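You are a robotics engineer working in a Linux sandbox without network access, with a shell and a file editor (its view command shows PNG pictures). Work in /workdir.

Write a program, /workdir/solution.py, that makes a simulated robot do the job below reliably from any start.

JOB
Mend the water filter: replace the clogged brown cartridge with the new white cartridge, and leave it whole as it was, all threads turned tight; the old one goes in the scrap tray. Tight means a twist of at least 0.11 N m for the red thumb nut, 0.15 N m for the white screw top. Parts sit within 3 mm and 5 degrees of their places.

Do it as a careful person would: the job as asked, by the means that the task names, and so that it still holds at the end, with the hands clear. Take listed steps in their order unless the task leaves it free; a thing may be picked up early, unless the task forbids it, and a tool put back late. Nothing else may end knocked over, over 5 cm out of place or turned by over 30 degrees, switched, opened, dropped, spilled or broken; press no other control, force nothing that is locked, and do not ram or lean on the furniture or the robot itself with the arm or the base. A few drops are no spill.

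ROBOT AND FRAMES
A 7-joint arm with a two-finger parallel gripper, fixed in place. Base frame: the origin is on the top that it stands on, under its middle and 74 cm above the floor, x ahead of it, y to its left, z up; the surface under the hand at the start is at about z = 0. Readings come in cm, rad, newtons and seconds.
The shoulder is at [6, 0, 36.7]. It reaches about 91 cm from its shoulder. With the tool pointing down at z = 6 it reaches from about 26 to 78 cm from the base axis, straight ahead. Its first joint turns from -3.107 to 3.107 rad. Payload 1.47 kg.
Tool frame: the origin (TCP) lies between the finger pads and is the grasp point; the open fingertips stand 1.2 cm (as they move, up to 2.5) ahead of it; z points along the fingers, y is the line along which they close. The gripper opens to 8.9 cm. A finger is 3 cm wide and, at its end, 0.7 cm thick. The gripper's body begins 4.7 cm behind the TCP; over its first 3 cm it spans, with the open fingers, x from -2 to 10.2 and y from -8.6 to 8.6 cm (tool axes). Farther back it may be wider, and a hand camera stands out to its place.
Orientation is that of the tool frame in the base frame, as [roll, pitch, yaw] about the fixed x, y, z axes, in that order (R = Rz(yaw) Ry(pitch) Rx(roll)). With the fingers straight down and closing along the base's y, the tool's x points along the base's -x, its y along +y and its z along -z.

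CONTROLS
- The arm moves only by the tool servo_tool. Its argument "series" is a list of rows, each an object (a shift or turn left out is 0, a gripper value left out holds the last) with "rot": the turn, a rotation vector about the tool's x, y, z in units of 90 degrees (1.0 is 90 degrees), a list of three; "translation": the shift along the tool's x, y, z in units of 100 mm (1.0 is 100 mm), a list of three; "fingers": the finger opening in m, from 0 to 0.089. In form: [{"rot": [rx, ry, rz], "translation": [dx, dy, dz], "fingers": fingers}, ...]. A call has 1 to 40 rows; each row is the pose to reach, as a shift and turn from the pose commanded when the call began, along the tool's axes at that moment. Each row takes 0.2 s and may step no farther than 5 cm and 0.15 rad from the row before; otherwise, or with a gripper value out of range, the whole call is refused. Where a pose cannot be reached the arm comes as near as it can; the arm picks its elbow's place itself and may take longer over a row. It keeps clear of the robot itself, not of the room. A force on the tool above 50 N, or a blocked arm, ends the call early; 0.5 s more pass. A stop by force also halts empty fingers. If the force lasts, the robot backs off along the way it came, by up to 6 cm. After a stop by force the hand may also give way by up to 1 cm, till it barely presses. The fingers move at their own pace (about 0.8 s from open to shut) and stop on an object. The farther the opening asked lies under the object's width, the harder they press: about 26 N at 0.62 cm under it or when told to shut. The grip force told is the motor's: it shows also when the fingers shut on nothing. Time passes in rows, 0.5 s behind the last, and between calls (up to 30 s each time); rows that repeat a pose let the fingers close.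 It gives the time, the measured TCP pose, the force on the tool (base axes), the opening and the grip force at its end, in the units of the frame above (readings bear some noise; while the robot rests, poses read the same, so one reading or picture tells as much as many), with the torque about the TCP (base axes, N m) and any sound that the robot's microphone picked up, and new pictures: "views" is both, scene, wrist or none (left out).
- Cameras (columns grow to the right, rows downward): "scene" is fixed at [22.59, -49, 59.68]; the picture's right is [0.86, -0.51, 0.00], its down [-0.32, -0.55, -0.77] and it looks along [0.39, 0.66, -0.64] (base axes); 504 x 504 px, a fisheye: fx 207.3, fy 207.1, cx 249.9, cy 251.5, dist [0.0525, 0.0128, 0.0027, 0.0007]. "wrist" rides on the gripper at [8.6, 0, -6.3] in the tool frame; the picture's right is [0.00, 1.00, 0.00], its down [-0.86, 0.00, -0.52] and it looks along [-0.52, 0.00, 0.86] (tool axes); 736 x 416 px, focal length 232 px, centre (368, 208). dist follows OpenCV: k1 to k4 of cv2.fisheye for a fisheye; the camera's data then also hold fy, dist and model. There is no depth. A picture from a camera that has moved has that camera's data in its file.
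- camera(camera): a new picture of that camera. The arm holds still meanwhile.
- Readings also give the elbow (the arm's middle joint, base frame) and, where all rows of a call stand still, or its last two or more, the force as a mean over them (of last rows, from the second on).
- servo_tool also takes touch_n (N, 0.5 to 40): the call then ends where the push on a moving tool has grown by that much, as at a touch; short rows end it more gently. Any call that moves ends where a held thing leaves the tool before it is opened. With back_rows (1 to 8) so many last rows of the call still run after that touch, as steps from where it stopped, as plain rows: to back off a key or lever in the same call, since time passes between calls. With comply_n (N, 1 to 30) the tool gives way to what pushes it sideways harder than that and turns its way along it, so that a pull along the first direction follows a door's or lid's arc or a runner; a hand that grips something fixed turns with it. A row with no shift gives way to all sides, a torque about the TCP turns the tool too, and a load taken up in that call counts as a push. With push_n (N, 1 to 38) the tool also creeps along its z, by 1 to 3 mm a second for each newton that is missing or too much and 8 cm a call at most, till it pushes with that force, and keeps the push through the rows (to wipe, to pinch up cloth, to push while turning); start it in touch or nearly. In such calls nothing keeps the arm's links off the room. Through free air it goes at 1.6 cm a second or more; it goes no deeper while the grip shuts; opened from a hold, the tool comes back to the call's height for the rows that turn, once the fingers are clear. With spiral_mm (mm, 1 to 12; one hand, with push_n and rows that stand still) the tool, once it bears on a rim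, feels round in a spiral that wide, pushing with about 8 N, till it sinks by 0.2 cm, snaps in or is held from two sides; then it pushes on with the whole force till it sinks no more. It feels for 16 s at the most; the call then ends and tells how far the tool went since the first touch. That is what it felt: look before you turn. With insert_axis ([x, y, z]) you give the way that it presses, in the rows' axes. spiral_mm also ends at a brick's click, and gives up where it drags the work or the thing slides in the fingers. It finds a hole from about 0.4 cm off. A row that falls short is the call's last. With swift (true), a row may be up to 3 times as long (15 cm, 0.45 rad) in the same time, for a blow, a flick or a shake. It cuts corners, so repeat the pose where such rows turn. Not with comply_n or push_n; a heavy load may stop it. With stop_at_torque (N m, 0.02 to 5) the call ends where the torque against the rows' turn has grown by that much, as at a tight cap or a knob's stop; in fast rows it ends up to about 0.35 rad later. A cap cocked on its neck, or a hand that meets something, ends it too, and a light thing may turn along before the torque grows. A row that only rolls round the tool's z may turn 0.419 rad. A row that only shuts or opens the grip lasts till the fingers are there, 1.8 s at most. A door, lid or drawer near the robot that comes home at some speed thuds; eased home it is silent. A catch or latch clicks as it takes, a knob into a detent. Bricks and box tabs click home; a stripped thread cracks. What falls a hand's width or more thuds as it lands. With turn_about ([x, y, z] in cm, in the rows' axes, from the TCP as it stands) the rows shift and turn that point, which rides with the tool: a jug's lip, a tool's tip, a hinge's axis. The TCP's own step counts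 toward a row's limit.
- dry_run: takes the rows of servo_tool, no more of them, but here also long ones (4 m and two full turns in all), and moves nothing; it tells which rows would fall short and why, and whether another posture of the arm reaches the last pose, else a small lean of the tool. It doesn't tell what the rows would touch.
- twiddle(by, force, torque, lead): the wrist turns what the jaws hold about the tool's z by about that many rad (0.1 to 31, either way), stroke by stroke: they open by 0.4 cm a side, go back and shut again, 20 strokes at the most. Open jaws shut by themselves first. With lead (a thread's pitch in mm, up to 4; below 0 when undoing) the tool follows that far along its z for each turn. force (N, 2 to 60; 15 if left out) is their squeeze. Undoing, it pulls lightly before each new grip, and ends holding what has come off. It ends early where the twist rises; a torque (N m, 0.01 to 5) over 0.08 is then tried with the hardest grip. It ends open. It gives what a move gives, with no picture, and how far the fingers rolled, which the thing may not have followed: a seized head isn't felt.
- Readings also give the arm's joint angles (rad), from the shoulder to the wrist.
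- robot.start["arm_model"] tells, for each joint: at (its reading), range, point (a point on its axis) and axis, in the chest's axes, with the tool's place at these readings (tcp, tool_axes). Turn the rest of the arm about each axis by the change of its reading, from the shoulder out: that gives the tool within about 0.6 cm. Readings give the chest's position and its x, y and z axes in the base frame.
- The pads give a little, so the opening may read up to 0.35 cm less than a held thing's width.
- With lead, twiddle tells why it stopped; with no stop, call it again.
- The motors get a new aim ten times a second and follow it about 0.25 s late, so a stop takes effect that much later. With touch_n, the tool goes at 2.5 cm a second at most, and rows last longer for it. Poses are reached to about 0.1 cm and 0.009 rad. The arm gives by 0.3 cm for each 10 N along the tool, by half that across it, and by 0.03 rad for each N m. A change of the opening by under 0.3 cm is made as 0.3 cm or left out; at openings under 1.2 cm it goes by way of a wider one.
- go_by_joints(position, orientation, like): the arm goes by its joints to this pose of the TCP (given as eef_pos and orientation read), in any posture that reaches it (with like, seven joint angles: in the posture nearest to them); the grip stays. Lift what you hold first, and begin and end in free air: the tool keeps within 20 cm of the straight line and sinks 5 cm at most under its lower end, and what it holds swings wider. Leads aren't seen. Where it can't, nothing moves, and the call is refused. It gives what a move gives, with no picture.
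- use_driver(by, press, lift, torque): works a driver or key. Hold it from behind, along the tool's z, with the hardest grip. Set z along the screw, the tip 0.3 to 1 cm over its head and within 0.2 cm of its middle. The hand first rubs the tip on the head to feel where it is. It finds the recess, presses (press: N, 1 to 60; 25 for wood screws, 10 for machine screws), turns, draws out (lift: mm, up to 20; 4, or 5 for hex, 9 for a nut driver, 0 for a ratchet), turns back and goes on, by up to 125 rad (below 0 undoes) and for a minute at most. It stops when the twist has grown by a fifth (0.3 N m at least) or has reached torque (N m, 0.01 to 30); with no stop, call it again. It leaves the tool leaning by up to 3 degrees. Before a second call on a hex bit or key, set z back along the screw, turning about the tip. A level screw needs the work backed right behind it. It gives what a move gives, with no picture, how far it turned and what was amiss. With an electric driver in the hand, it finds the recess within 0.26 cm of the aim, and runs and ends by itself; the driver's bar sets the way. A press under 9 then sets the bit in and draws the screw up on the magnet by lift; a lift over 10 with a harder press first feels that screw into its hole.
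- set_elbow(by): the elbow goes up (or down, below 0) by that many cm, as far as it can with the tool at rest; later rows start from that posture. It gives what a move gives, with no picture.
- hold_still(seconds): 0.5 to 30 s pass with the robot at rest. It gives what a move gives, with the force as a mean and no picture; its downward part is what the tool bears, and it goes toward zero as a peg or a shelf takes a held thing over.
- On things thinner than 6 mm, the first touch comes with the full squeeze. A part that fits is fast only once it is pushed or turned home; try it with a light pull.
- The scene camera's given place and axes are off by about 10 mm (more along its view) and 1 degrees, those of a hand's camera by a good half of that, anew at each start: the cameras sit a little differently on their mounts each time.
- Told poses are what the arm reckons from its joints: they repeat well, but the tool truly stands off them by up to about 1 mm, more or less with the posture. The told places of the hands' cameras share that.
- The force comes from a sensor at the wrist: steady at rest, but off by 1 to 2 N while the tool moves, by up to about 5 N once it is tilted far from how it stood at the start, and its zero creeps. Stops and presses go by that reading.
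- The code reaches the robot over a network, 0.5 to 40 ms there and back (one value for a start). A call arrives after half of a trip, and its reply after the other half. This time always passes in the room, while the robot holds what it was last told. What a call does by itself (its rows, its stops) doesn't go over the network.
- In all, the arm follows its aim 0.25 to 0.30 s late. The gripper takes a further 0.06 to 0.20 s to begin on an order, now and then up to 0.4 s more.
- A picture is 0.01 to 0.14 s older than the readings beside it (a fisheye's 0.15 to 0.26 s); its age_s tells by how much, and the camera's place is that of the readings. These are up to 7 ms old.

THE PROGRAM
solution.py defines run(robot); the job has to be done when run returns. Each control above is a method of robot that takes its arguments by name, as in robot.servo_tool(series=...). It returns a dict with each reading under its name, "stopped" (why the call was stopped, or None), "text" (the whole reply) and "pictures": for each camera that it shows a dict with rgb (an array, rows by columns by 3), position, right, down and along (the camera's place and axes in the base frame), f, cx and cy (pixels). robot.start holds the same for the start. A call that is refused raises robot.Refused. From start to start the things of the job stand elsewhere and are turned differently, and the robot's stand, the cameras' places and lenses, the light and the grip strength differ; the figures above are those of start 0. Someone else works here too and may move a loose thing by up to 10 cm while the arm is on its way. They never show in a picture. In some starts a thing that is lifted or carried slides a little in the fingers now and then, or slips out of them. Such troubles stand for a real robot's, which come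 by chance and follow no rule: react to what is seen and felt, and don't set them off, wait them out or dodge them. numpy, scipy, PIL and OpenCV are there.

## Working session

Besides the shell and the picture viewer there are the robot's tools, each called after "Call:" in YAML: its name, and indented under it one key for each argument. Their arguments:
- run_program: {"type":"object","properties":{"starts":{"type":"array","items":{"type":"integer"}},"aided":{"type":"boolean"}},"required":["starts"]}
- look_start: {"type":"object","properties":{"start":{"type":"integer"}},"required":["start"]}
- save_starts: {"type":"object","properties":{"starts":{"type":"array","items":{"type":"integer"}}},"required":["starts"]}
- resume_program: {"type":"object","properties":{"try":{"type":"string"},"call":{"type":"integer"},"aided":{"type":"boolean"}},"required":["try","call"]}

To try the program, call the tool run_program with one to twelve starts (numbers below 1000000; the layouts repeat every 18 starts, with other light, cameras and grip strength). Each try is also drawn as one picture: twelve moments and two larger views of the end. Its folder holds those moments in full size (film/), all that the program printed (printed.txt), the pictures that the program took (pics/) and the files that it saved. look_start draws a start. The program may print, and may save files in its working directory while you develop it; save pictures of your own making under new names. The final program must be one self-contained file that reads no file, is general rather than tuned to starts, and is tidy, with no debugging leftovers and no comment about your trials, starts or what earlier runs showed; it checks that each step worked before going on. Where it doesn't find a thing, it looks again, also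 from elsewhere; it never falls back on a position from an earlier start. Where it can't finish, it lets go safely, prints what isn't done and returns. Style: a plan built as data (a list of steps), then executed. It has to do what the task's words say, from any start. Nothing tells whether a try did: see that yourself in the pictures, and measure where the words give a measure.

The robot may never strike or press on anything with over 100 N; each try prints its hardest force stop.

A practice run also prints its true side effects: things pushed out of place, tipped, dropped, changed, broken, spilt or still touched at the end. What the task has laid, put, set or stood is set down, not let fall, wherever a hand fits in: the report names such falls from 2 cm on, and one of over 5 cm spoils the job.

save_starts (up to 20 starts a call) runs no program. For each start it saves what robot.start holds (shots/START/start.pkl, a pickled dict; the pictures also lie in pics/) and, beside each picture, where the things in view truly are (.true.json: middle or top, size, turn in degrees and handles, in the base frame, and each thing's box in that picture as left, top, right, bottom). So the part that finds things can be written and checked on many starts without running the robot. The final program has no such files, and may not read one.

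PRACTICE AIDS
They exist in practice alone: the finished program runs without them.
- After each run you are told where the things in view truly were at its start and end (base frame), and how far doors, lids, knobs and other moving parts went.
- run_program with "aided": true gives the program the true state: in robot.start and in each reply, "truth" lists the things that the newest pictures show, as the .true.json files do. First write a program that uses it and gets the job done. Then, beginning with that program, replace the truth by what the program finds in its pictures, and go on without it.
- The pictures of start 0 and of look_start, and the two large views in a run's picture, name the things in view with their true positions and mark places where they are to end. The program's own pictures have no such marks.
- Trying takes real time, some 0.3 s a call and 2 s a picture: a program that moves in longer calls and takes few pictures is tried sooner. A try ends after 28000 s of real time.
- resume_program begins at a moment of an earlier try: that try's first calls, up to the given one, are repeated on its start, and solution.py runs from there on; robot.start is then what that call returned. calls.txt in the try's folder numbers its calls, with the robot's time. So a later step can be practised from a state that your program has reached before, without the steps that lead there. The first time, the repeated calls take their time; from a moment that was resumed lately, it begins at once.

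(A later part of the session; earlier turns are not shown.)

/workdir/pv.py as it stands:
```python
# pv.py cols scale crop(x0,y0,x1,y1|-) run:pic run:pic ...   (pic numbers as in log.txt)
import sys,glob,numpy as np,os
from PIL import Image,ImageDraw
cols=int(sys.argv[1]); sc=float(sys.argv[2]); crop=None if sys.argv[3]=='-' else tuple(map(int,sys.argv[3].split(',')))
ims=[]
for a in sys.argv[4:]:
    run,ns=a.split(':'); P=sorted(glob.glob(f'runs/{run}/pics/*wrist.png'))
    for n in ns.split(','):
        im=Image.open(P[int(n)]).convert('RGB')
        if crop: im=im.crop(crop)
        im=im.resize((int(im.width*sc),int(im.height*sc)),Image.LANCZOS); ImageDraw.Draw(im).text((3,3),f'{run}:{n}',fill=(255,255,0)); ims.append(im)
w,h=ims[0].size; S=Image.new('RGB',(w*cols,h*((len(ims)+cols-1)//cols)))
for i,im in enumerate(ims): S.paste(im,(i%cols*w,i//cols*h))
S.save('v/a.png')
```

```bash
cd /workdir; awk '/== screw the top/{f=1} f' runs/028_start57/log.txt | sed -n 9,44p | sed 's/joints allow a turn[^]]*\]//; s/  */ /g; s/ cpu.*//; s/q=\[[^]]*\]//' | cut -c1-200; grep -h -B1 "left the tool" runs/028*/log.txt | sed 's/joints allow.*//; s/  */ /g; s/stopped in row/row/; s/: the held.*//' | cut -c1-130
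```

```text
 approach [ 18.01 -51.08 2.6 ] head=-1.26 []
 #398 servo t=1137.0 p=[ 18.04 -51.1 2.58] F=[-0.2 0.2 -0.7] w=5.81 g=0.1 touch 
 #399 servo t=1138.8 p=[ 18.03 -51.1 2.59] F=[-0.2 0.3 -0.6] w=3.56 g=16.4 
 #400 servo t=1139.5 p=[ 18.03 -51.07 3.11] F=[-0.4 0.1 -1. ] w=3.56 g=16.3 
 #401 servo t=1141.1 p=[ 17.99 -51.06 9.56] F=[-0.5 0.2 -0.9] w=3.56 g=16.2 
 #402 servo t=1142.8 p=[ 17.98 -51.03 21.53] F=[-0.3 0.3 -1.3] w=3.56 g=16.3 
 #403 go_by t=1144.5 p=[ 30.98 -38.81 24.16] F=[-0.3 0.1 -0.7] w=3.56 g=16.2  
 #404 servo t=1145.3 p=[ 31. -38.94 21.24] F=[-0.4 0. -0.7] w=3.56 g=16.5 
 approach [ 30.96 -38.9 18.09] head=0.00 []
 #405 pic70 t=1146.1
 find_hold white screw top dev=[-0.09 -0.03 -0.09] pitch=0.2 was=[-0.02 0. 0.01] 0.0 mytilt=0.2 err=[-0.01 -0.06 -0.11] tilt=0 [1.0, 0.92, 0.89, 0.89]
 find_base [ 30.95 -38.9 0. ] err=[ 0.05 -0. 0. ] tilt=0 [0.9]
 #406 servo t=1147.1 p=[ 31.01 -38.83 21.29] F=[-0.4 0.2 -1. ] w=3.56 g=16.8 
 #407 servo t=1148.3 p=[ 31.06 -38.86 19.93] F=[-0.3 0.1 -0.9] w=3.56 g=15.9 touch 
 #408 servo t=1150.4 p=[ 31.05 -38.89 19.16] F=[-0.7 0. -0.5] w=3.56 g=16.2 touch stopped in row 8: the force on the tool changed by as much as was asked; the commanded pose now lies on the row's line
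 lower [ 30.95 -38.9 0. ] exp=16.60 -> 16.467772562213828 []
 #409 servo t=1151.2 p=[ 31.07 -38.84 19.6 ] F=[-0.4 0.2 -0.9] w=3.56 g=16.1 
 #410 servo t=1152.0 p=[ 31.19 -38.9 19.49] F=[-0.5 0.1 -1. ] w=3.56 g=17.0 
 #411 servo t=1153.3 p=[ 31.2 -38.94 19.23] F=[-0.5 0.2 -0.3] w=3.56 g=16.0 touch stopped in row 4: the force on the tool changed by as much as was asked; the commanded pose now lies on the row's line
 lower [ 31.12 -38.9 0. ] exp=16.37 -> 16.53759331483663 []
 #412 servo t=1154.1 p=[ 31.19 -38.92 19.65] F=[-0.7 0.2 -1. ] w=3.56 g=16.8 
 #413 servo t=1154.9 p=[ 31.12 -38.7 19.49] F=[-0.4 0.1 -0.9] w=3.56 g=16.3 
 #414 servo t=1156.4 p=[ 31.15 -38.74 19.21] F=[-0.5 0.2 -0.2] w=3.56 g=15.8 touch stopped in row 5: the force on the tool changed by as much as was asked; the commanded pose now lies on the row's lin
 lower [ 31.04 -38.76 0. ] exp=16.37 -> 16.51759331483663 []
 #415 servo t=1157.2 p=[ 31.12 -38.69 19.59] F=[-0.2 0.1 -0.8] w=3.56 g=16.4 
 #416 servo t=1157.9 p=[ 30.92 -38.72 19.47] F=[-0.5 0. -0.9] w=3.56 g=16.0 
 #417 servo t=1159.6 p=[ 30.95 -38.83 19.08] F=[-0.2 -0.9 -1.1] w=3.56 g=16.1 touch stopped in row 5: the force on the tool changed by as much as was asked; the commanded pose now lies on the row's li
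 lower [ 30.87 -38.76 0. ] exp=16.37 -> 16.38766349128225 []
 #418 servo t=1160.3 p=[ 30.97 -38.7 19.52] F=[-0.4 0. -1. ] w=3.56 g=16.2 
 #419 servo t=1161.1 p=[ 30.83 -38.92 19.57] F=[-0.4 0.4 -1.1] w=3.56 g=16.5 
 #420 servo t=1162.6 p=[ 30.89 -38.9 19.09] F=[-0.1 0.2 -1. ] w=3.56 g=16.1 touch stopped in row 5: the force on the tool changed by as much as was asked; the commanded pose now lies on the row's line
 lower [ 30.78 -38.9 0. ] exp=16.37 -> 16.39759331483663 []
 #421 servo t=1163.4 p=[ 30.87 -38.9 19.58] F=[-0.5 0.2 -0.9] w=3.56 g=15.9 
 #422 servo t=1164.2 p=[ 30.97 -39.02 19.6 ] F=[-0.5 0.2 -0.8] w=3.56 g=16.3 
 #423 servo t=1165.6 p=[ 30.96 -39.01 19.16] F=[-0.8 0.5 -0.5] w=3.56 g=15.8 touch stopped in row 4: the force on the tool changed by as much as was asked; the commanded pose now lies on the row's lin
 lower [ 30.87 -39.05 0. ] exp=16.37 -> 16.46759331483663 []
 clings blue spacer False lift=1.24 true up=0.0 [] cpu0.0
 #164 servo t=569.9 p=[29.12 34.68 14.01] F=[0.1 0. 0.7] w=4.48 g=0.0 touch 
--
 #362 servo t=858.2 p=[28.62 10.9 6.09] F=[-0.2 0.6 -0.4] w=5.0 g=16.7 
 #363 servo t=859.5 p=[31.27 8.36 10.28] F=[-0.4 0.6 -0.1] w=4.33 g=0.1 
```

```bash
cd /workdir; awk '/== screw the top/{f=1} f' runs/028_start57/log.txt | sed -n 45,200p | grep -E "twidd|lower|TROUBLE|pic|heard" | head -14| sed 's/joints allow a turn[^]]*\]//; s/  */ /g; s/ cpu.*//; s/q=\[[^]]*\]//' | cut -c1-200; python3 pv.py 3 0.5 - 028_start50:54 028_start67:57 028_start48:44 028_start57:70,71,72
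```

```text
 lower [ 31.04 -39.05 0. ] exp=16.37 -> 16.51759331483663 []
 lower [ 31.28 -38.9 0. ] exp=16.37 -> 16.52759331483663 []
 lower [ 31.22 -38.71 0. ] exp=16.37 -> 16.50759331483663 []
 lower [ 31.06 -38.59 0. ] exp=16.37 -> 16.50759331483663 []
 lower [ 30.85 -38.59 0. ] exp=16.37 -> 16.51759331483663 []
 lower [ 30.69 -38.71 0. ] exp=16.37 -> 16.52759331483663 []
 lower [ 30.62 -38.9 0. ] exp=16.37 -> 16.49759331483663 []
 lower [ 30.69 -39.1 0. ] exp=16.37 -> 16.48759331483663 []
 lower [ 30.85 -39.22 0. ] exp=16.37 -> 16.50759331483663 []
 lower [ 31.06 -39.22 0. ] exp=16.37 -> 16.49759331483663 []
 lower [ 31.22 -39.1 0. ] exp=16.37 -> 16.51759331483663 []
 lower [ 31.45 -38.9 0. ] exp=16.37 -> 16.49759331483663 []
 lower [ 31.4 -38.69 0. ] exp=16.37 -> 16.50759331483663 []
 lower [ 31.27 -38.51 0. ] exp=16.37 -> 16.48759331483663 []
```

View /workdir/v/a.png

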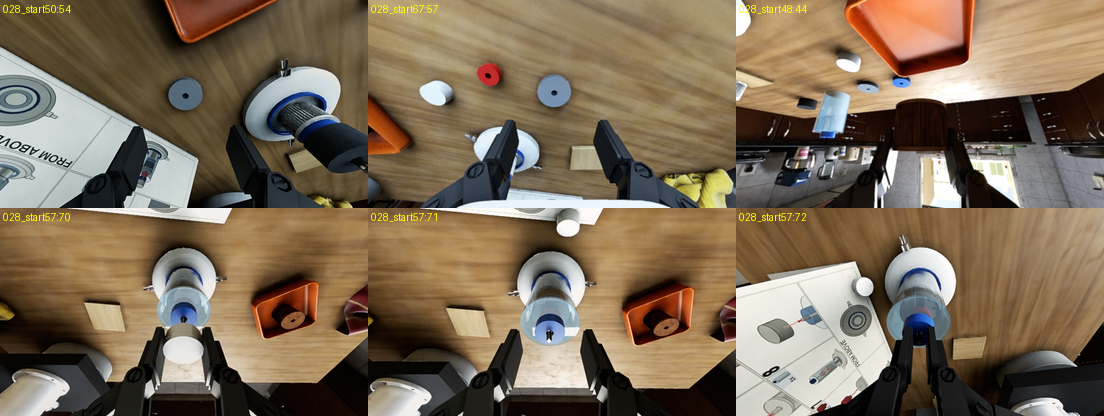

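```bash
cd /workdir; for f in runs/02[178]_*/log.txt; do echo -n "$(echo $f | cut -d/ -f2 | cut -c2-3,10-): "; awk '/== screw the top/{f=1} f' $f | grep -E "find_hold|find_base|lower" | head -9 | awk '/find_hold/{sub(/.*err=/,""); sub(/ tilt.*/,""); printf "H%s ", $0} /find_base/&&!b{b=1; sub(/.*err=/,""); sub(/ tilt.*/,""); printf "B%s ", $0} /lower/{sub(/.*-> /,""); printf "%.5s ", $1}' | sed 's/  */ /g'; echo; done | grep H; grep -E "calibrate" runs/028_start57/log.txt;  awk '/== screw the top/{f=1} f' runs/028_start57/log.txt | grep -E "lower" | sed 's/.*-> //' | cut -c1-5 | tr '\n' ' '; awk '/== unscrew the top/{f=1} f' runs/028_start57/log.txt | head -32 | grep -E "twidd|find_hold|lower" | sed 's/joints allow a turn[^]]*\]//; s/  */ /g; s/ cpu.*//; s/q=\[[^]]*\]//' | cut -c1-200
```

```text
210: H[ 0.02 -0.05 0.04] B[ 0.11 -0.13 0. ] 16.57 16.63 16.63 15.94 
2117: H[ 0.05 0.03 -0.03] B[0.01 0.11 0. ] None 15.87 
212: H[-0.02 -0.04 -0.02] B[-0. -0.08 0. ] 16.53 16.60 16.59 15.85 
213: H[-0.09 -0.03 0.04] B[-0.07 -0.08 0. ] 16.52 16.61 16.55 15.91 
215: H[-0.1 -0.1 -0.06] B[-0.06 -0.1 0. ] None 15.88 
2710: H[ 0. -0.03 -0.02] B[-0.02 -0.05 0. ] 15.86 
2715: H[ 0.02 -0.01 -0.01] B[0.05 0.09 0. ] None 15.88 
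2716: H[ 0.08 0.03 -0.05] B[ 0.14 -0.15 0. ] 16.51 16.54 16.55 15.82 
2740: H[-0.24 -0.06 0.2 ] B[-0.08 0.04 0. ] 16.78 16.80 16.81 16.76 16.08 
2743: H[ 0.03 0.09 -0.02] B[ 0.02 -0.08 0. ] None 15.93 
2747: H[ 0.13 -0.04 0.08] B[ 0.06 -0.13 0. ] 15.95 
276: H[-0.07 -0.03 0.04] B[ 0.01 -0.02 0. ] 16.59 16.64 16.64 16.63 16.65 15.93 
279: H[-0.03 0.03 -0.07] B[0.03 0.06 0. ] None 15.88 
2813: H[ 0.11 -0. -0.08] B[0.07 0.04 0. ] None 15.81 
2844: H[ 0.08 -0.04 0.08] B[0.07 0.06 0. ] None 15.93 
2848: H[0.04 0. 0.09] B[ 0.07 -0.05 0. ] 16.20 16.14 16.00 16.41 16.72 16.02 16.05 
2853: H[0.01 0.04 0.01] B[ 0.03 -0.02 0. ] 15.93 
2855: H[-0.06 0.09 -0.02] B[-0.05 0.02 0. ] 15.95 
2857: H[-0.01 -0.06 -0.11] B[ 0.05 -0. 0. ] 16.46 16.53 16.51 16.38 16.39 16.46 16.51 
 calibrate 7 [0.13 0.17 0.48] [-0.22 -0.41 -0.16] sup=0.92 [ 30.93 -38.93   0.  ] err=[ 0.03 -0.03  0.  ] tilt=0 [] cpu0.9
16.46 16.53 16.51 16.38 16.39 16.46 16.51 16.52 16.50 16.50 16.51 16.52 16.49 16.48 16.50 16.49 16.51 16.49 16.50 16.48 16.46 16.50 16.47 16.46 16.48 16.49 16.46 16.46 16.48 16.47 16.45  #54 twidd t=136.9 p=[ 30.9 -38.9 18.3] F=[-0.2 -0.1 -0.2] w=5.37 g=0.1  fingers rolled: -12.566 strokes: 5
 #57 twidd t=203.7 p=[ 30.88 -38.91 18.48] F=[ 0.3 -0.1 -0.1] w=5.37 g=0.0  fingers rolled: -12.566 strokes: 6
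 #60 twidd t=213.6 p=[ 30.93 -38.92 19.03] F=[ 0.1 -0.1 -0.4] w=3.56 g=27.6  fingers rolled: -2.094 strokes: 2 stopped: it has come off its thread and is still held
 find_hold white screw top dev=[-0.01 0. 0.01] pitch=0.1 was=[0. 0. 0.] 0.0 mytilt=0.2 err=[-0.01 0.04 -0.02] tilt=0 [0.99, 0.9, 0.88, 0.88]
 lower [ 17.98 -51.01 0. ] exp=0.00 -> -0.013958929075640114 []
```

```bash
cd /workdir; for f in runs/02[78]_*/log.txt; do echo -n "$(echo $f | cut -d/ -f2 | cut -c2-3,10-): "; grep -E "^==.*screw|twidd|height_on_rod (red|white s)" $f | awk '/^==/{printf "| "} /twidd/{match($0,/rolled: [-0-9.]*/); v=substr($0,RSTART+8,RLENGTH-8)/6.283; printf "%.2f%s ", v, ($0~/stopped/?"*":"")} /height_on/{match($0,/(nut|top) [0-9.None]*/); printf "h=%.5s ", substr($0,RSTART+4,RLENGTH-4)}'; echo; done | cut -c1-170
```

```text
2710: | -2.00 -2.00 -0.36* | -2.00 -2.00 -2.00* | 2.00 2.00 2.00 0.03* 0.00* h=11.15 | 2.00 2.00 0.00* 0.02* h=15.41 
2713: | -2.00 -2.00* | -2.00 -2.00 -2.00 -0.69* 
2715: | -2.00 -2.00 -0.61* | -2.00 -2.00 -2.00 -0.72* | 2.00 2.00 2.00 0.08* 0.00* h=11.08 | 2.00 2.00 0.00* 0.00* h=15.47 
2716: | -2.00 -2.00* | -2.00 -2.00 -2.00* | 2.00 2.00 2.00 0.07* 0.00* h=11.10 | 2.00 2.00 0.22* 0.00* h=15.41 
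2740: | -2.00 -2.00 -0.67* | -2.00 -2.00 -2.00 -0.78* | 2.00 2.00 2.00 0.03* 0.04* h=11.10 | 2.00 2.00 0.03* 0.00* h=15.40 
2743: | -2.00 -2.00 -0.50* | -2.00 -2.00 -2.00* | 2.00 2.00 2.00 0.10* 0.00* h=11.30 | 2.00 2.00 0.03* 0.00* h=15.47 
2744: | -2.00 -2.00* | -2.00 -2.00 -2.00* 
2747: | -2.00 -2.00* | -2.00 -2.00 -2.00 -0.44* | 2.00 2.00 2.00 0.03* 0.00* h=11.26 | 2.00 2.00 0.00* 0.00* h=15.50 
276: | -2.00 -2.00* | -2.00 -2.00 -2.00* | 2.00 2.00 2.00 0.09* 0.00* h=11.09 | 2.00 2.00 0.00* 0.00* h=15.44 
279: | -2.00 -2.00* | -2.00 -2.00 -2.00 -0.50* | 2.00 2.00 2.00 0.03* 0.00* h=11.24 | 2.00 2.00 0.00* 0.00* h=15.45 
2813: | -2.00 -2.00 -0.72* | -2.00 -2.00 -2.00* | 2.00 2.00 2.00 0.06* 0.00* h=10.98 | 2.00 2.00 0.00* 0.00* h=15.44 
2844: | -2.00 -2.00 -0.53* | -2.00 -2.00 -2.00* | 2.00 2.00 2.00 0.03* 0.00* h=11.27 | 2.00 2.00 0.00* 0.00* h=15.53 
2848: | -2.00 -2.00* | -2.00 -2.00 -2.00* | 2.00 2.00 2.00 0.02* 0.00* h=11.16 | 2.00 2.00 0.17* 0.00* h=15.47 
2850: | -2.00 -2.00 -0.33* | -2.00 -2.00 -2.00* 
2853: | -2.00 -2.00* | -2.00 -2.00 -2.00* | 2.00 2.00 2.00 0.08* 0.00* h=11.05 | 2.00 2.00 0.00* 0.02* h=15.51 
2855: | -2.00 -2.00 -0.53* | -2.00 -2.00 -2.00 -0.56* | 2.00 2.00 2.00 0.03* 0.00* h=11.18 | 2.00 2.00 0.00* 0.00* h=15.49 
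2857: | -2.00 -2.00 -0.33* | -2.00 -2.00 -2.00 -0.58* | 2.00 2.00 2.00 0.13* 0.00* h=11.24 | 1.78 2.00 2.00 2.00 0.59* 2.00 2.00 2.00 0.87* 1.28* 1.06* 0.42* h=None 
2867: | -2.00 -2.00* | -2.00 -2.00 -2.00* 
```

```bash
cd /workdir && wc -l src/*.py && cat src/a_head.py src/b_geom.py src/c_kin.py src/d_things.py
```

```text
   18 src/a_head.py
   98 src/b_geom.py
   73 src/c_kin.py
  103 src/d_things.py
  185 src/e_view.py
  119 src/f_table.py
  226 src/g_arm.py
  254 src/h_eyes.py
  427 src/i_job.py
 1503 total
"""Replace the clogged cartridge of the water filter.

The filter is a stack of parts on an upright rod.  The program surveys the table with the hand camera,
takes the stack off part by part, swaps the cartridge and builds the stack up again.  Parts low on the
rod are held with a leaning hand, so that the rod passes beside the gripper's body.
Lengths are in cm, angles in rad, forces in N and twists in N m.
"""
from dataclasses import dataclass, replace
from itertools import product

import cv2
import numpy as np
from scipy import ndimage
from scipy.optimize import least_squares
from scipy.spatial.transform import Rotation

UP = np.array([0.0, 0.0, 1.0])
HEADINGS = np.arange(20) * np.pi / 10


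# ---------------------------------------------------------------- geometry

class Trouble(Exception):
    """A step could not be done."""


class Slipped(Trouble):
    """The held part has left the fingers."""


def unit(v):
    v = np.asarray(v, float)
    return v / np.maximum(np.linalg.norm(v, axis=-1, keepdims=True), 1e-12)


def turn(rotvec):
    return cv2.Rodrigues(np.asarray(rotvec, float))[0]


def turn_between(start, end):
    """The rotation vector, in the outer frame, that takes one orientation to another."""
    return Rotation.from_matrix(end @ start.T).as_rotvec()


def tilt_to(axis):
    """The least rotation that takes the vertical to this axis."""
    normal = np.cross(UP, axis)
    if np.linalg.norm(normal) < 1e-9:
        return np.eye(3) if axis[2] > 0 else turn([np.pi, 0, 0])
    return turn(unit(normal) * np.arctan2(np.linalg.norm(normal), axis[2]))


def level(heading):
    return np.array([np.cos(heading), np.sin(heading), 0.0])


def bearing(vector):
    return np.arctan2(vector[1], vector[0])


def apart(one, other):
    """The level distance between two places."""
    return np.linalg.norm(np.asarray(one)[..., :2] - other[:2], axis=-1)


def ring(radius, angles):
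    return radius * np.column_stack([np.cos(angles), np.sin(angles), np.zeros(len(angles))])


def at_height(point, z):
    return np.array([point[0], point[1], z])


def hand_axes(heading, lean=0.0):
    """Tool axes, fingers down, the camera's side toward the heading and the hand leaning that way."""
    x = level(heading)
    return np.column_stack([x, np.cross(-UP, x), -UP]) @ turn([0, -lean, 0])


@dataclass
class Pose:
    p: np.ndarray
    R: np.ndarray

    def apply(self, points):
        return np.asarray(points) @ self.R.T + self.p

    def local(self, points):
        return (np.asarray(points) - self.p) @ self.R

    def __matmul__(self, other):
        return Pose(self.apply(other.p), self.R @ other.R)

    def inverse(self):
        return Pose(-self.p @ self.R, self.R.T)

    def shifted(self, shift):
        return Pose(self.p + shift, self.R)

    def nudged(self, twist):
        return Pose(self.p + twist[:3], turn(twist[3:]) @ self.R)

    def raised_to(self, z):
        return Pose(at_height(self.p, z), self.R)

    def toward(self, other, share):
        return Pose(self.p + share * (other.p - self.p), turn(share * turn_between(self.R, other.R)) @ self.R)


def alike(one, other, shift=0.45, angle=0.07):
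    """Tells whether two poses of a round part differ by little."""
    return np.linalg.norm(one.p - other.p) < shift and one.R[:, 2] @ other.R[:, 2] > np.cos(angle)


def upright(place, heading=0.0):
    return Pose(np.array(place, float), turn(heading * UP))


# ---------------------------------------------------------------- the arm's kinematics

class Kinematics:
    """Forward and inverse kinematics from the arm model that the robot tells."""

    def __init__(self, start):
        model = start["arm_model"]
        chest = Pose(np.array(start["chest position"], float), np.array(start["chest axes"], float).T)
        self.rest = np.array(model["at"], float)
        self.low, self.high = np.array(model["range"], float).T
        self.points = chest.apply(model["point"])
        self.axes = unit(np.array(model["axis"], float) @ chest.R.T)
        self.tool = Pose(chest.apply(model["tcp"]), Rotation.from_euler("xyz", start["orientation"]).as_matrix())
        self.shoulder = self.points[0]

    def chain(self, joints):
        """The tool's pose, and a point and the axis of each joint."""
        R, t = np.eye(3), np.zeros(3)
        points, axes = np.empty((7, 3)), np.empty((7, 3))
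        for i, change in enumerate(joints - self.rest):
            points[i], axes[i] = R @ self.points[i] + t, R @ self.axes[i]
            R = R @ turn(self.axes[i] * change)
            t = points[i] - R @ self.points[i]
        return Pose(R @ self.tool.p + t, R @ self.tool.R), points, axes

    def solve(self, goal, joints, rounds=40):
        """Joint angles near the given ones that reach the goal, or None."""
        joints = np.array(joints, float)
        for _ in range(rounds):
            tool, points, axes = self.chain(joints)
            error = np.r_[(goal.p - tool.p) / 30, turn_between(tool.R, goal.R)]
            size = np.linalg.norm(error)
            if size < 1e-3:
                return joints
            jacobian = np.vstack([np.cross(axes, tool.p - points).T / 30, axes.T])
            step = jacobian.T @ np.linalg.solve(jacobian @ jacobian.T + (1e-4 + 0.02 * size) * np.eye(6), error)
            joints += step * min(1.0, 0.5 / np.abs(step).max())
        return None

    def margin(self, joints):
        """How far the posture is from the joints' ends, a stretched elbow and an upper arm that leans far back."""
        return min((joints - self.low).min(), (self.high - joints).min(), joints[3] - 0.55, joints[1] + 0.8)

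    def postures(self, goal, near):
        """Elbow-up postures that reach the goal, the nearest to the given one first."""
        offset = goal.p - 24 * goal.R[:, 2] - self.shoulder
        azimuth = np.arctan2(offset[1], offset[0])
        roll = np.pi + azimuth - np.arctan2(goal.R[1, 1], goal.R[0, 1]) - np.pi / 2
        seeds = [near] + [[azimuth, 0.1, 0.0, 2.1, wrist, bend, roll - wrist]
                          for wrist, bend in ((0, 0.8), (1.4, 0.8), (-1.4, 0.8), (0, -0.6), (2.4, 0.8), (-2.4, 0.8))]
        found = []
        for seed in seeds:
            joints = self.solve(goal, seed)
            if joints is None:
                continue
            joints[::2] = (joints[::2] + np.pi) % (2 * np.pi) - np.pi
            if self.margin(joints) > 0.12 and abs(joints[2]) < 1.3 \
                    and all(np.abs(joints - other).max() > 0.4 for other in found):
                found.append(joints)
        return sorted(found, key=lambda joints: np.abs(joints - near).sum() + 3 * abs(joints[2]))

    def follow(self, joints, start, end):
        """The postures along a straight move of the tool, or None where it can't be followed."""
        count = int(max(np.linalg.norm(end.p - start.p) / 3, np.linalg.norm(turn_between(start.R, end.R)) / 0.2)) + 1
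        path = [joints]
        for share in np.arange(1, count + 1) / count:
            joints = self.solve(start.toward(end, share), joints, 12)
            if joints is None or self.margin(joints) < 0.1 or np.abs(joints - path[-1]).max() > 0.45:
                return None
            path.append(joints)
        return path


# ---------------------------------------------------------------- the filter's parts

@dataclass(frozen=True)
class Shape:
    """A stack of coaxial cylinders (radius, bottom, top) with a hole; screens only hide what is behind them."""
    cylinders: tuple
    hole: float = 0.0
    screens: tuple = ()

    @property
    def radius(self):
        return max(radius for radius, _, _ in self.cylinders)

    @property
    def height(self):
        return max(top for _, _, top in self.cylinders)

    def hull(self, margin=0.0):
        """Points around the shape."""
        angles = np.arange(12) * np.pi / 6
        return np.vstack([ring(self.radius + margin, angles) + z * UP for z in (-margin, self.height + margin)])

    def hides(self, points, eye):
        """Which of these points the shape hides from the eye."""
        ray = eye - points
        rise = np.where(np.abs(ray[:, 2]) < 1e-6, 1e-6, ray[:, 2])
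        nearest = -(points[:, :2] * ray[:, :2]).sum(1) / np.maximum((ray[:, :2] ** 2).sum(1), 1e-9)
        hidden = np.zeros(len(points), bool)
        for radius, bottom, top in self.cylinders + self.screens:
            first, last = np.clip(np.sort([(bottom + 0.01 - points[:, 2]) / rise,
                                           (top - 0.01 - points[:, 2]) / rise], axis=0), 0, 1)
            closest = points[:, :2] + np.clip(nearest, first, last)[:, None] * ray[:, :2]
            hidden |= (last > first) & (np.linalg.norm(closest, axis=1) < radius - 0.002)
        return hidden

    def outline(self, eye, spacing):
        """Points and tangents of the edges that the eye sees, in the shape's own frame."""
        points, tangents = [], []
        rims = [(radius, z) for radius, bottom, top in self.cylinders for z in (bottom, top)]
        rims = [(radius, z) for radius, z in rims
                if not any(z == other_z and 0 < other - radius < 0.15 for other, other_z in rims)]
        if self.hole:
            rims += [(self.hole, 0.0), (self.hole, self.height)]
        for radius, z in rims:
            angles = np.linspace(0, 2 * np.pi, int(np.clip(2 * np.pi * radius / spacing, 8, 120)), endpoint=False)
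            points.append(ring(radius, angles) + z * UP)
            tangents.append(ring(1.0, angles + np.pi / 2))
        for radius, bottom, top in self.cylinders:
            if np.hypot(eye[0], eye[1]) > radius:
                half = np.arccos(radius / np.hypot(eye[0], eye[1]))
                heights = np.arange(bottom + spacing / 2, top, spacing)
                for side in ring(radius, np.arctan2(eye[1], eye[0]) + np.array([-half, half])):
                    points.append(side + heights[:, None] * UP)
                    tangents.append(np.tile(UP, (len(heights), 1)))
        points, tangents = np.vstack(points), np.vstack(tangents)
        seen = ~self.hides(points, eye)
        return points[seen], tangents[seen]


@dataclass(frozen=True)
class Part:
    name: str
    colour: str
    shape: Shape
    seat: float  # height of its bottom in the whole filter
    grip: float  # height of the tool point over its bottom
    lean: float = 0.0
    pitch: float = 0.0  # of its thread, in mm
    travel: float = 0.0  # how far its thread draws it down
    twist: float = 0.0  # to which it is turned tight

    @property
    def width(self):
        return 2 * self.shape.radius

    def on_rod(self, height):
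        return tuple((radius, height + bottom, height + top) for radius, bottom, top in self.shape.cylinders)

    def grasp(self, heading):
        """The tool's pose in the part's frame."""
        back = 0.0 if not self.lean else 0.25 if self.width > 4 else 2.75 - self.shape.radius
        return Pose(self.grip * UP + back * level(heading), hand_axes(heading, self.lean))


LEAN = np.radians(38)
ROD_TIP = 16.6
TRAY_FLOOR, TRAY_RIM, TRAY_HALF = 0.4, 3.0, 6.5
BASE = ((7.2, 0.0, 1.5), (4.1, 1.5, 2.5))
CARTRIDGE = Shape(((2.5, 0.0, 0.3), (2.42, 0.3, 3.7), (2.5, 3.7, 4.0)), 0.45)
OLD = Part("brown cartridge", "brown", CARTRIDGE, seat=2.2, grip=4.6, lean=LEAN)
NEW = Part("white cartridge", "pale", CARTRIDGE, seat=2.2, grip=4.6, lean=LEAN)
SPACER = Part("blue spacer", "blue", Shape(((2.2, 0.0, 1.1),), 0.45), seat=6.2, grip=2.9, lean=LEAN)
CARBON = Part("carbon block", "dark", Shape(((2.5, 0.0, 3.0),), 0.45), seat=7.3, grip=3.2, lean=LEAN)
PLATE = Part("pressure plate", "pale", Shape(((2.7, 0.0, 1.1),), 0.45), seat=10.3, grip=2.45)
NUT = Part("red thumb nut", "red", Shape(((0.8, 0.0, 0.7), (1.5, 0.7, 1.9)), 0.4), seat=11.4, grip=2.8,
           pitch=1.25, travel=0.9, twist=0.22)
COVER = Part("cover", "pale", Shape(((3.6, 0.0, 11.9), (1.7, 11.9, 13.3)), 0.4), seat=2.2, grip=11.0)
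TOP = Part("white screw top", "pale", Shape(((1.8, 0.0, 1.8),)), seat=15.5, grip=2.6,
           pitch=1.0, travel=0.4, twist=0.26)
EITHER_WAY_UP = (OLD, NEW, SPACER, CARBON, PLATE)
WHOLE_FILTER = Shape(BASE + ((3.6, 2.5, 14.1), (1.7, 14.1, 15.5)) + TOP.on_rod(TOP.seat))
```

```bash
cd /workdir && cat src/e_view.py src/f_table.py
```

```text
# ---------------------------------------------------------------- pictures

def tool_pose(reply):
    return Pose(np.array(reply["eef_pos"], float), Rotation.from_euler("xyz", reply["orientation"]).as_matrix())


def fingertip(opening):
    """How far the fingertips stand ahead of the tool point."""
    return np.sqrt(5.5 ** 2 - (opening / 2 - 0.9) ** 2) - 2.93


def box_corners(*spans):
    return np.array(np.meshgrid(*spans), float).reshape(3, -1).T


def look_up(image, pixels):
    """The image's values at these pixels, zero outside of it."""
    flat = np.clip(pixels.reshape(-1, 2), -9, 9999).astype(np.float32)
    padded = np.resize(flat, (len(flat) // 1024 + 1, 1024, 2))
    values = cv2.remap(image, padded, None, cv2.INTER_LINEAR).reshape((-1,) + image.shape[2:])
    return values[:len(flat)].reshape(pixels.shape[:-1] + image.shape[2:])


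class Camera:
    """What is learnt about the hand camera: how it sits on its mount, and how the table looks to it."""

    def __init__(self):
        self.error = Pose(np.zeros(3), np.eye(3))
        self.wood = (34.0, 0.47)

    def learn_colours(self, views):
        colours = np.vstack([view.hsv[:240:4, ::4].reshape(-1, 3) for view in views])
        hue, saturation, value = colours.T
        woody = (hue > 24) & (hue < 46) & (saturation > 0.3) & (saturation < 0.72) & (value > 0.2)
        if woody.any():
            self.wood = tuple(np.median(colours[woody, :2], axis=0))


class View:
    """A picture of the hand camera."""

    def __init__(self, reply, camera):
        picture = reply["pictures"]["wrist"]
        self.camera = camera
        self.tool, self.opening = tool_pose(reply), reply["gripper_width"]
        self.told = Pose(np.array(picture["position"], float),
                         np.column_stack([picture[axis] for axis in ("right", "down", "along")]))
        self.focal, self.middle = picture["f"], np.array([picture["cx"], picture["cy"]]) - 0.5
        self.rgb = cv2.GaussianBlur(np.asarray(picture["rgb"], np.float32) / 255, (0, 0), 0.7)
        self.hsv = cv2.cvtColor(cv2.GaussianBlur(self.rgb, (0, 0), 0.8), cv2.COLOR_RGB2HSV)
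        self.in_the_way = []

    @property
    def eye(self):
        return self.told @ self.camera.error

    def pixels(self, points):
        """Where points that are given in the camera's frame lie in the picture."""
        depth = points[..., 2:]
        return np.where(depth > 0.5, self.middle + self.focal * points[..., :2] / np.maximum(depth, 0.5), -99)

    def project(self, points):
        return self.pixels(self.eye.local(points))

    def open_part(self, margin=0.1):
        """1 where neither the gripper nor what is in the way covers the picture."""
        mask = np.zeros(self.rgb.shape[:2], np.float32)
        mask[2:-14, 2:-2] = 1
        inner, tip, edge = self.opening / 2 - margin, fingertip(self.opening) + margin, 1.5 + margin
        solids = list(self.in_the_way)
        for side in (-1, 1):
            finger = box_corners([-edge, edge], side * np.array([inner, inner + 0.9 + 2 * margin]), [tip - 5.5, tip])
            linkage = np.vstack([box_corners([-edge, edge], side * (inner + np.array([0.3, 2.8])), [tip - 3.8]),
                                 box_corners([-edge, edge], side * np.array([1.5, 8.6]), [-6.5])])
            solids += [self.tool.apply(finger), self.tool.apply(linkage)]
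        for solid in solids:
            cv2.fillConvexPoly(mask, cv2.convexHull(np.round(self.project(solid)).astype(np.int32)), 0)
        return mask

    def colour(self, name):
        """1 where the picture has this colour."""
        hue, saturation, value = np.moveaxis(self.hsv, -1, 0)
        wood_hue, wood_saturation = self.camera.wood
        hues, saturations, values = {
            "wood": ((wood_hue - 5.5, wood_hue + 6.5), (max(0.27, wood_saturation - 0.18), wood_saturation + 0.25), (0.08, 1)),
            "white": ((0, 360), (0, 0.24), (0.4, 1)),
            "pale": ((0, 360), (0, 0.3), (0.33, 1)),
            "dark": ((0, 360), (0, 0.4), (0, 0.5)),
            "orange": ((5, wood_hue - 8), (0.6, 1), (0.25, 1)),
            "brown": ((5, wood_hue - 3), (0.4, 1), (0.05, 1)),
            "red": ((-20, 9), (0.35, 1), (0.15, 1)),
            "blue": ((195, 245), (0.35, 1), (0.15, 1))}[name]
        hue = (hue - hues[0]) % 360 + hues[0]
        return np.all([(low <= channel) & (channel <= high + 1e-3) for channel, (low, high)
                       in ((hue, hues), (saturation, saturations), (value, values))], axis=0).astype(np.float32)

    def has_colour(self, part, pose):
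        """Tells whether the picture has a part's colour within its outline."""
        middle = part.shape.height / 2 * UP
        pixels = self.project(pose.apply(middle + 0.6 * (part.shape.hull() - middle)))
        seen = look_up(self.open_part(), pixels)
        return look_up(self.colour(part.colour), pixels) @ seen > 0.3 * seen.sum()

    def edge_field(self, blur):
        """The strength of the picture's edges, as a vector at twice the angle of their normal."""
        across, down = (cv2.Sobel(self.rgb, cv2.CV_32F, *order, scale=0.125) for order in ((1, 0), (0, 1)))
        field = np.dstack([(across ** 2 - down ** 2).sum(-1), 2 * (across * down).sum(-1)])
        field = cv2.GaussianBlur(field, (0, 0), blur)
        return field / (np.linalg.norm(field, axis=-1, keepdims=True) + 0.02 ** 2) * self.open_part()[..., None]

    def trace(self, shape, pose, spacing):
        """The outline of a shape that is posed in the camera's frame: its points, their pixels and normals."""
        points, tangents = shape.outline(pose.inverse().p, spacing * np.linalg.norm(pose.p) / self.focal)
        pixels = self.pixels(pose.apply(points))
        return points, pixels, unit(self.pixels(pose.apply(points + 0.01 * tangents)) - pixels)[:, ::-1] * [1, -1]

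    def likeness(self, field, shape, pose, shifts):
        """How well the edges bear out the shape at this pose, moved by each of the shifts."""
        eye = self.eye
        pose = eye.inverse() @ pose
        points, _, normals = self.trace(shape, pose, 5)
        doubled = np.column_stack([normals[:, 0] ** 2 - normals[:, 1] ** 2, 2 * normals[:, 0] * normals[:, 1]])
        found = look_up(field, self.pixels(pose.apply(points) + (shifts @ eye.R)[:, None]))
        agreement = np.maximum((found * doubled).sum(-1), 0)
        return (agreement ** 3 / np.maximum((found ** 2).sum(-1), 1e-6)).sum(1) / max(len(points), 1)

    def edges(self, shape, pose, reach):
        """The outline's points in view, the edge pixels found for them, the normals there and the edges' strengths."""
        points, pixels, normals = self.trace(shape, pose, 3)
        offsets = np.arange(-reach - 1, reach + 1.1, 0.5)
        lines = pixels[:, None] + offsets[:, None] * normals[:, None]
        seen = look_up(self.open_part(), lines).min(1) > 0.5
        profiles = look_up(self.rgb, lines[seen])
        slopes = np.linalg.norm(profiles[:, 2:] - profiles[:, :-2], axis=-1)
        best = 1 + np.argmax(slopes[:, 1:-1] * np.exp(-0.7 * (offsets[2:-2] / reach) ** 2), axis=1)
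        before, peak, after = (slopes[np.arange(len(best)), best + k] for k in (-1, 0, 1))
        fine = np.clip(0.25 * (after - before) / np.maximum(2 * peak - before - after, 1e-6), -0.5, 0.5)
        found = pixels[seen] + (offsets[best + 1] + fine)[:, None] * normals[seen]
        return points[seen], found, normals[seen], np.clip((peak - 0.01) / 0.04, 0, 1)


def fit_outline(views, shape, seen_as, count, reaches):
    """Fits some values so that the shape, at seen_as(values, view) in each camera's frame, lies on the edges.

    Gives the values and the share of the outline that the pictures bear out.
    """
    values = np.zeros(count)
    for reach in reaches:
        matches = [view.edges(shape, seen_as(values, view), reach) for view in views]
        strengths = np.concatenate([match[3] for match in matches])
        if len(strengths) < 12:
            return values, 0.0

        def gaps(values):
            return np.concatenate([((view.pixels(seen_as(values, view).apply(points)) - found) * normals).sum(1)
                                   for view, (points, found, normals, _) in zip(views, matches)])

        values = least_squares(lambda values: np.r_[gaps(values) * strengths, 0.5 * values], values,
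                               loss="cauchy", f_scale=0.25 * reach, xtol=1e-4, ftol=1e-4).x
    return values, float(np.mean(strengths * (np.abs(gaps(values)) < 1.2)))


def fit_pose(views, shape, pose, freedoms, reaches=(4, 2.5, 2)):
    """Fits a shape's pose along the freedoms (rows of shift and turn); gives it with its support."""
    values, support = fit_outline(views, shape, lambda values, view: view.eye.inverse() @ pose.nudged(values @ freedoms),
                                  len(freedoms), reaches)
    return pose.nudged(values @ freedoms), support


def search(views, shape, poses, shifts, keep=3):
    """The few best fitting out of these poses, each moved by each of the shifts."""
    fields = [view.edge_field(1.5) for view in views]
    found = []
    for pose in poses:
        scores = sum(view.likeness(field, shape, pose, shifts) for view, field in zip(views, fields))
        found.append((scores.max(), pose.shifted(shifts[scores.argmax()])))
    return [pose for _, pose in sorted(found, key=lambda pair: -pair[0])[:keep]]


def square(radius, step):
    """Level shifts on a square grid."""
    line = np.arange(-round(radius / step), round(radius / step) + 1) * step
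    return box_corners(line, line, [0])


# ---------------------------------------------------------------- the table and what stands on it

class Table:
    """A map of the table in 1 cm cells, from the places where the pictures show bare wood."""

    CORNER = np.array([-60.0, -95.0, 0.0])
    SIZE = (155, 191, 45)
    TALLEST = 28

    def __init__(self, views):
        self.views = views
        self.open_parts = [view.open_part(0.4) for view in views]
        self.cells = np.moveaxis(np.indices(self.SIZE[:2] + (1,))[..., 0], 0, -1) + self.CORNER
        self.bare = self.count("wood", [0])[..., 0] > min(1.5, len(views) / 2)
        self.room = None

    def count(self, colour, heights):
        """In how many pictures each cell, at each of these heights, is in line with this colour (None: any)."""
        points = self.cells[:, :, None] + np.multiply.outer(heights, UP)
        return sum((look_up(open_part if colour is None else open_part * view.colour(colour), view.project(points))
                    for view, open_part in zip(self.views, self.open_parts)), np.zeros(points.shape[:-1]))

    def share(self, colour, height):
        return self.count(colour, [height])[..., 0] / np.maximum(self.count(None, [height])[..., 0], 1)

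    @staticmethod
    def round_mean(layer, inner, outer):
        distance = np.hypot(*np.mgrid[-12:13, -12:13])
        kernel = ((distance >= inner) & (distance <= outer)).astype(np.float32)
        return cv2.filter2D(layer.astype(np.float32), -1, kernel / kernel.sum(), borderType=cv2.BORDER_CONSTANT)

    def peaks(self, score, least, spacing, most=4):
        """The places of a score's highest peaks."""
        score, places = score.copy(), []
        while score.max() > least and len(places) < most:
            near = apart(self.cells, self.cells.reshape(-1, 3)[score.argmax()]) < spacing
            crest = near & (score > 0.85 * score.max())
            places.append(np.average(self.cells[crest], axis=0, weights=score[crest]))
            score[near] = 0
        return places

    def island(self, colour, height, face, around):
        """How much each place looks like a face (inner and outer radius) of this colour with bare table around."""
        share = self.share(colour, height)
        return self.round_mean(share, *face) * (1.15 - self.round_mean(self.bare, 0, face[1])) \
            * self.round_mean(self.bare * (1 - share), *around) ** 2

    def carve(self, known):
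        """Works out how far each place is from what stands on the table, apart from the known cells."""
        unseen = self.count("wood", np.arange(0, self.TALLEST, 2)) < 0.7
        solid = np.zeros(self.SIZE, bool)
        solid[..., :self.TALLEST] = np.repeat(np.logical_and.accumulate(unseen, axis=-1), 2, axis=-1)
        solid[known] = False
        self.room = ndimage.distance_transform_edt(~solid).astype(np.float32)

    def room_at(self, points):
        return ndimage.map_coordinates(self.room, (points - self.CORNER).T, order=1, mode="nearest") - 0.5


def hand_balls(opening):
    """Balls (x, y, z, radius) in the tool's frame that fill the hand."""
    half, tip = opening / 2, fingertip(opening)
    finger = np.array([[-0.9, half + 0.4, tip - 0.6, 0.6], [0.9, half + 0.4, tip - 0.6, 0.6],
                       [0, half + 0.3, tip - 2.3, 1.4], [0, half + 1.2, tip - 4.8, 1.8],
                       [0, half + 2.1, -6.0, 2.0], [0, 2.5, -8.5, 3.3], [8.9, 0.9, -7.3, 2.2]])
    body = [[5.5, 0, -9.5, 2.8], [0, 0, -12, 5.5], [0, 0, -18, 5.0], [0, 0, -24, 5.5], [7.6, 0, -24.7, 6.0]]
    return np.vstack([finger, finger * [1, -1, 1, 1], body])


class Scene:
    """Where things are, and how much room the hand has among them."""

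    STAND_MIDDLE, STAND_HALF = np.array([0.0, 4.8, 0.0]), np.array([13.3, 17.2, 8.6])
    COLUMN = (6.0, 0.0, 6.5, 44.0)

    def __init__(self):
        self.table = self.filter = self.tray = None
        self.stack = {part: part.seat for part in (OLD, SPACER, CARBON, PLATE, NUT, COVER, TOP)}
        self.loose = {}
        self.shunned = []  # places that proved bad for setting parts down

    def middle(self, part):
        return self.loose[part].apply(part.shape.height / 2 * UP)

    def off_stand(self, points):
        return np.linalg.norm(np.maximum(np.abs(points - self.STAND_MIDDLE) - self.STAND_HALF, 0), axis=-1)

    def posts(self, ignore=()):
        """The known things as upright cylinders (x, y, radius, height)."""
        posts = [self.COLUMN]
        if self.filter is not None:
            posts.append((*self.filter[:2], 9.6, 1.4))
            if "rod" not in ignore:
                posts.append((*self.filter[:2], 3.9, 17.4))
        if self.tray is not None and "tray" not in ignore:
            posts.append((*self.tray[:2], 8.6, 3.0))
        for part, pose in self.loose.items():
            if part not in ignore:
                hull, middle = pose.apply(part.shape.hull()), self.middle(part)
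                posts.append((*middle[:2], np.linalg.norm((hull - middle)[:, :2], axis=1).max(), hull[:, 2].max()))
        return np.array(posts)

    def chart(self, views):
        """Maps the table anew; the stand and the known things are left to their own shapes."""
        table = Table(views)
        known = self.off_stand(table.cells) < 5
        for x, y, radius, _ in self.posts():
            known |= apart(table.cells, (x, y)) < radius + 1.5
        table.carve(known)
        self.table = table

    def room(self, centres, radii, posts):
        """The least gap between these balls and the things around."""
        aside = np.linalg.norm(centres[:, None, :2] - posts[:, :2], axis=-1) - posts[:, 2]
        off_posts = np.hypot(np.maximum(aside, 0), np.maximum(centres[:, 2:] - posts[:, 3], 0)).min(1)
        off_rest = centres[:, 2] - Table.TALLEST if self.table is None else self.table.room_at(centres)
        return (np.min([off_posts, off_rest, self.off_stand(centres)], axis=0) - radii).min()
```

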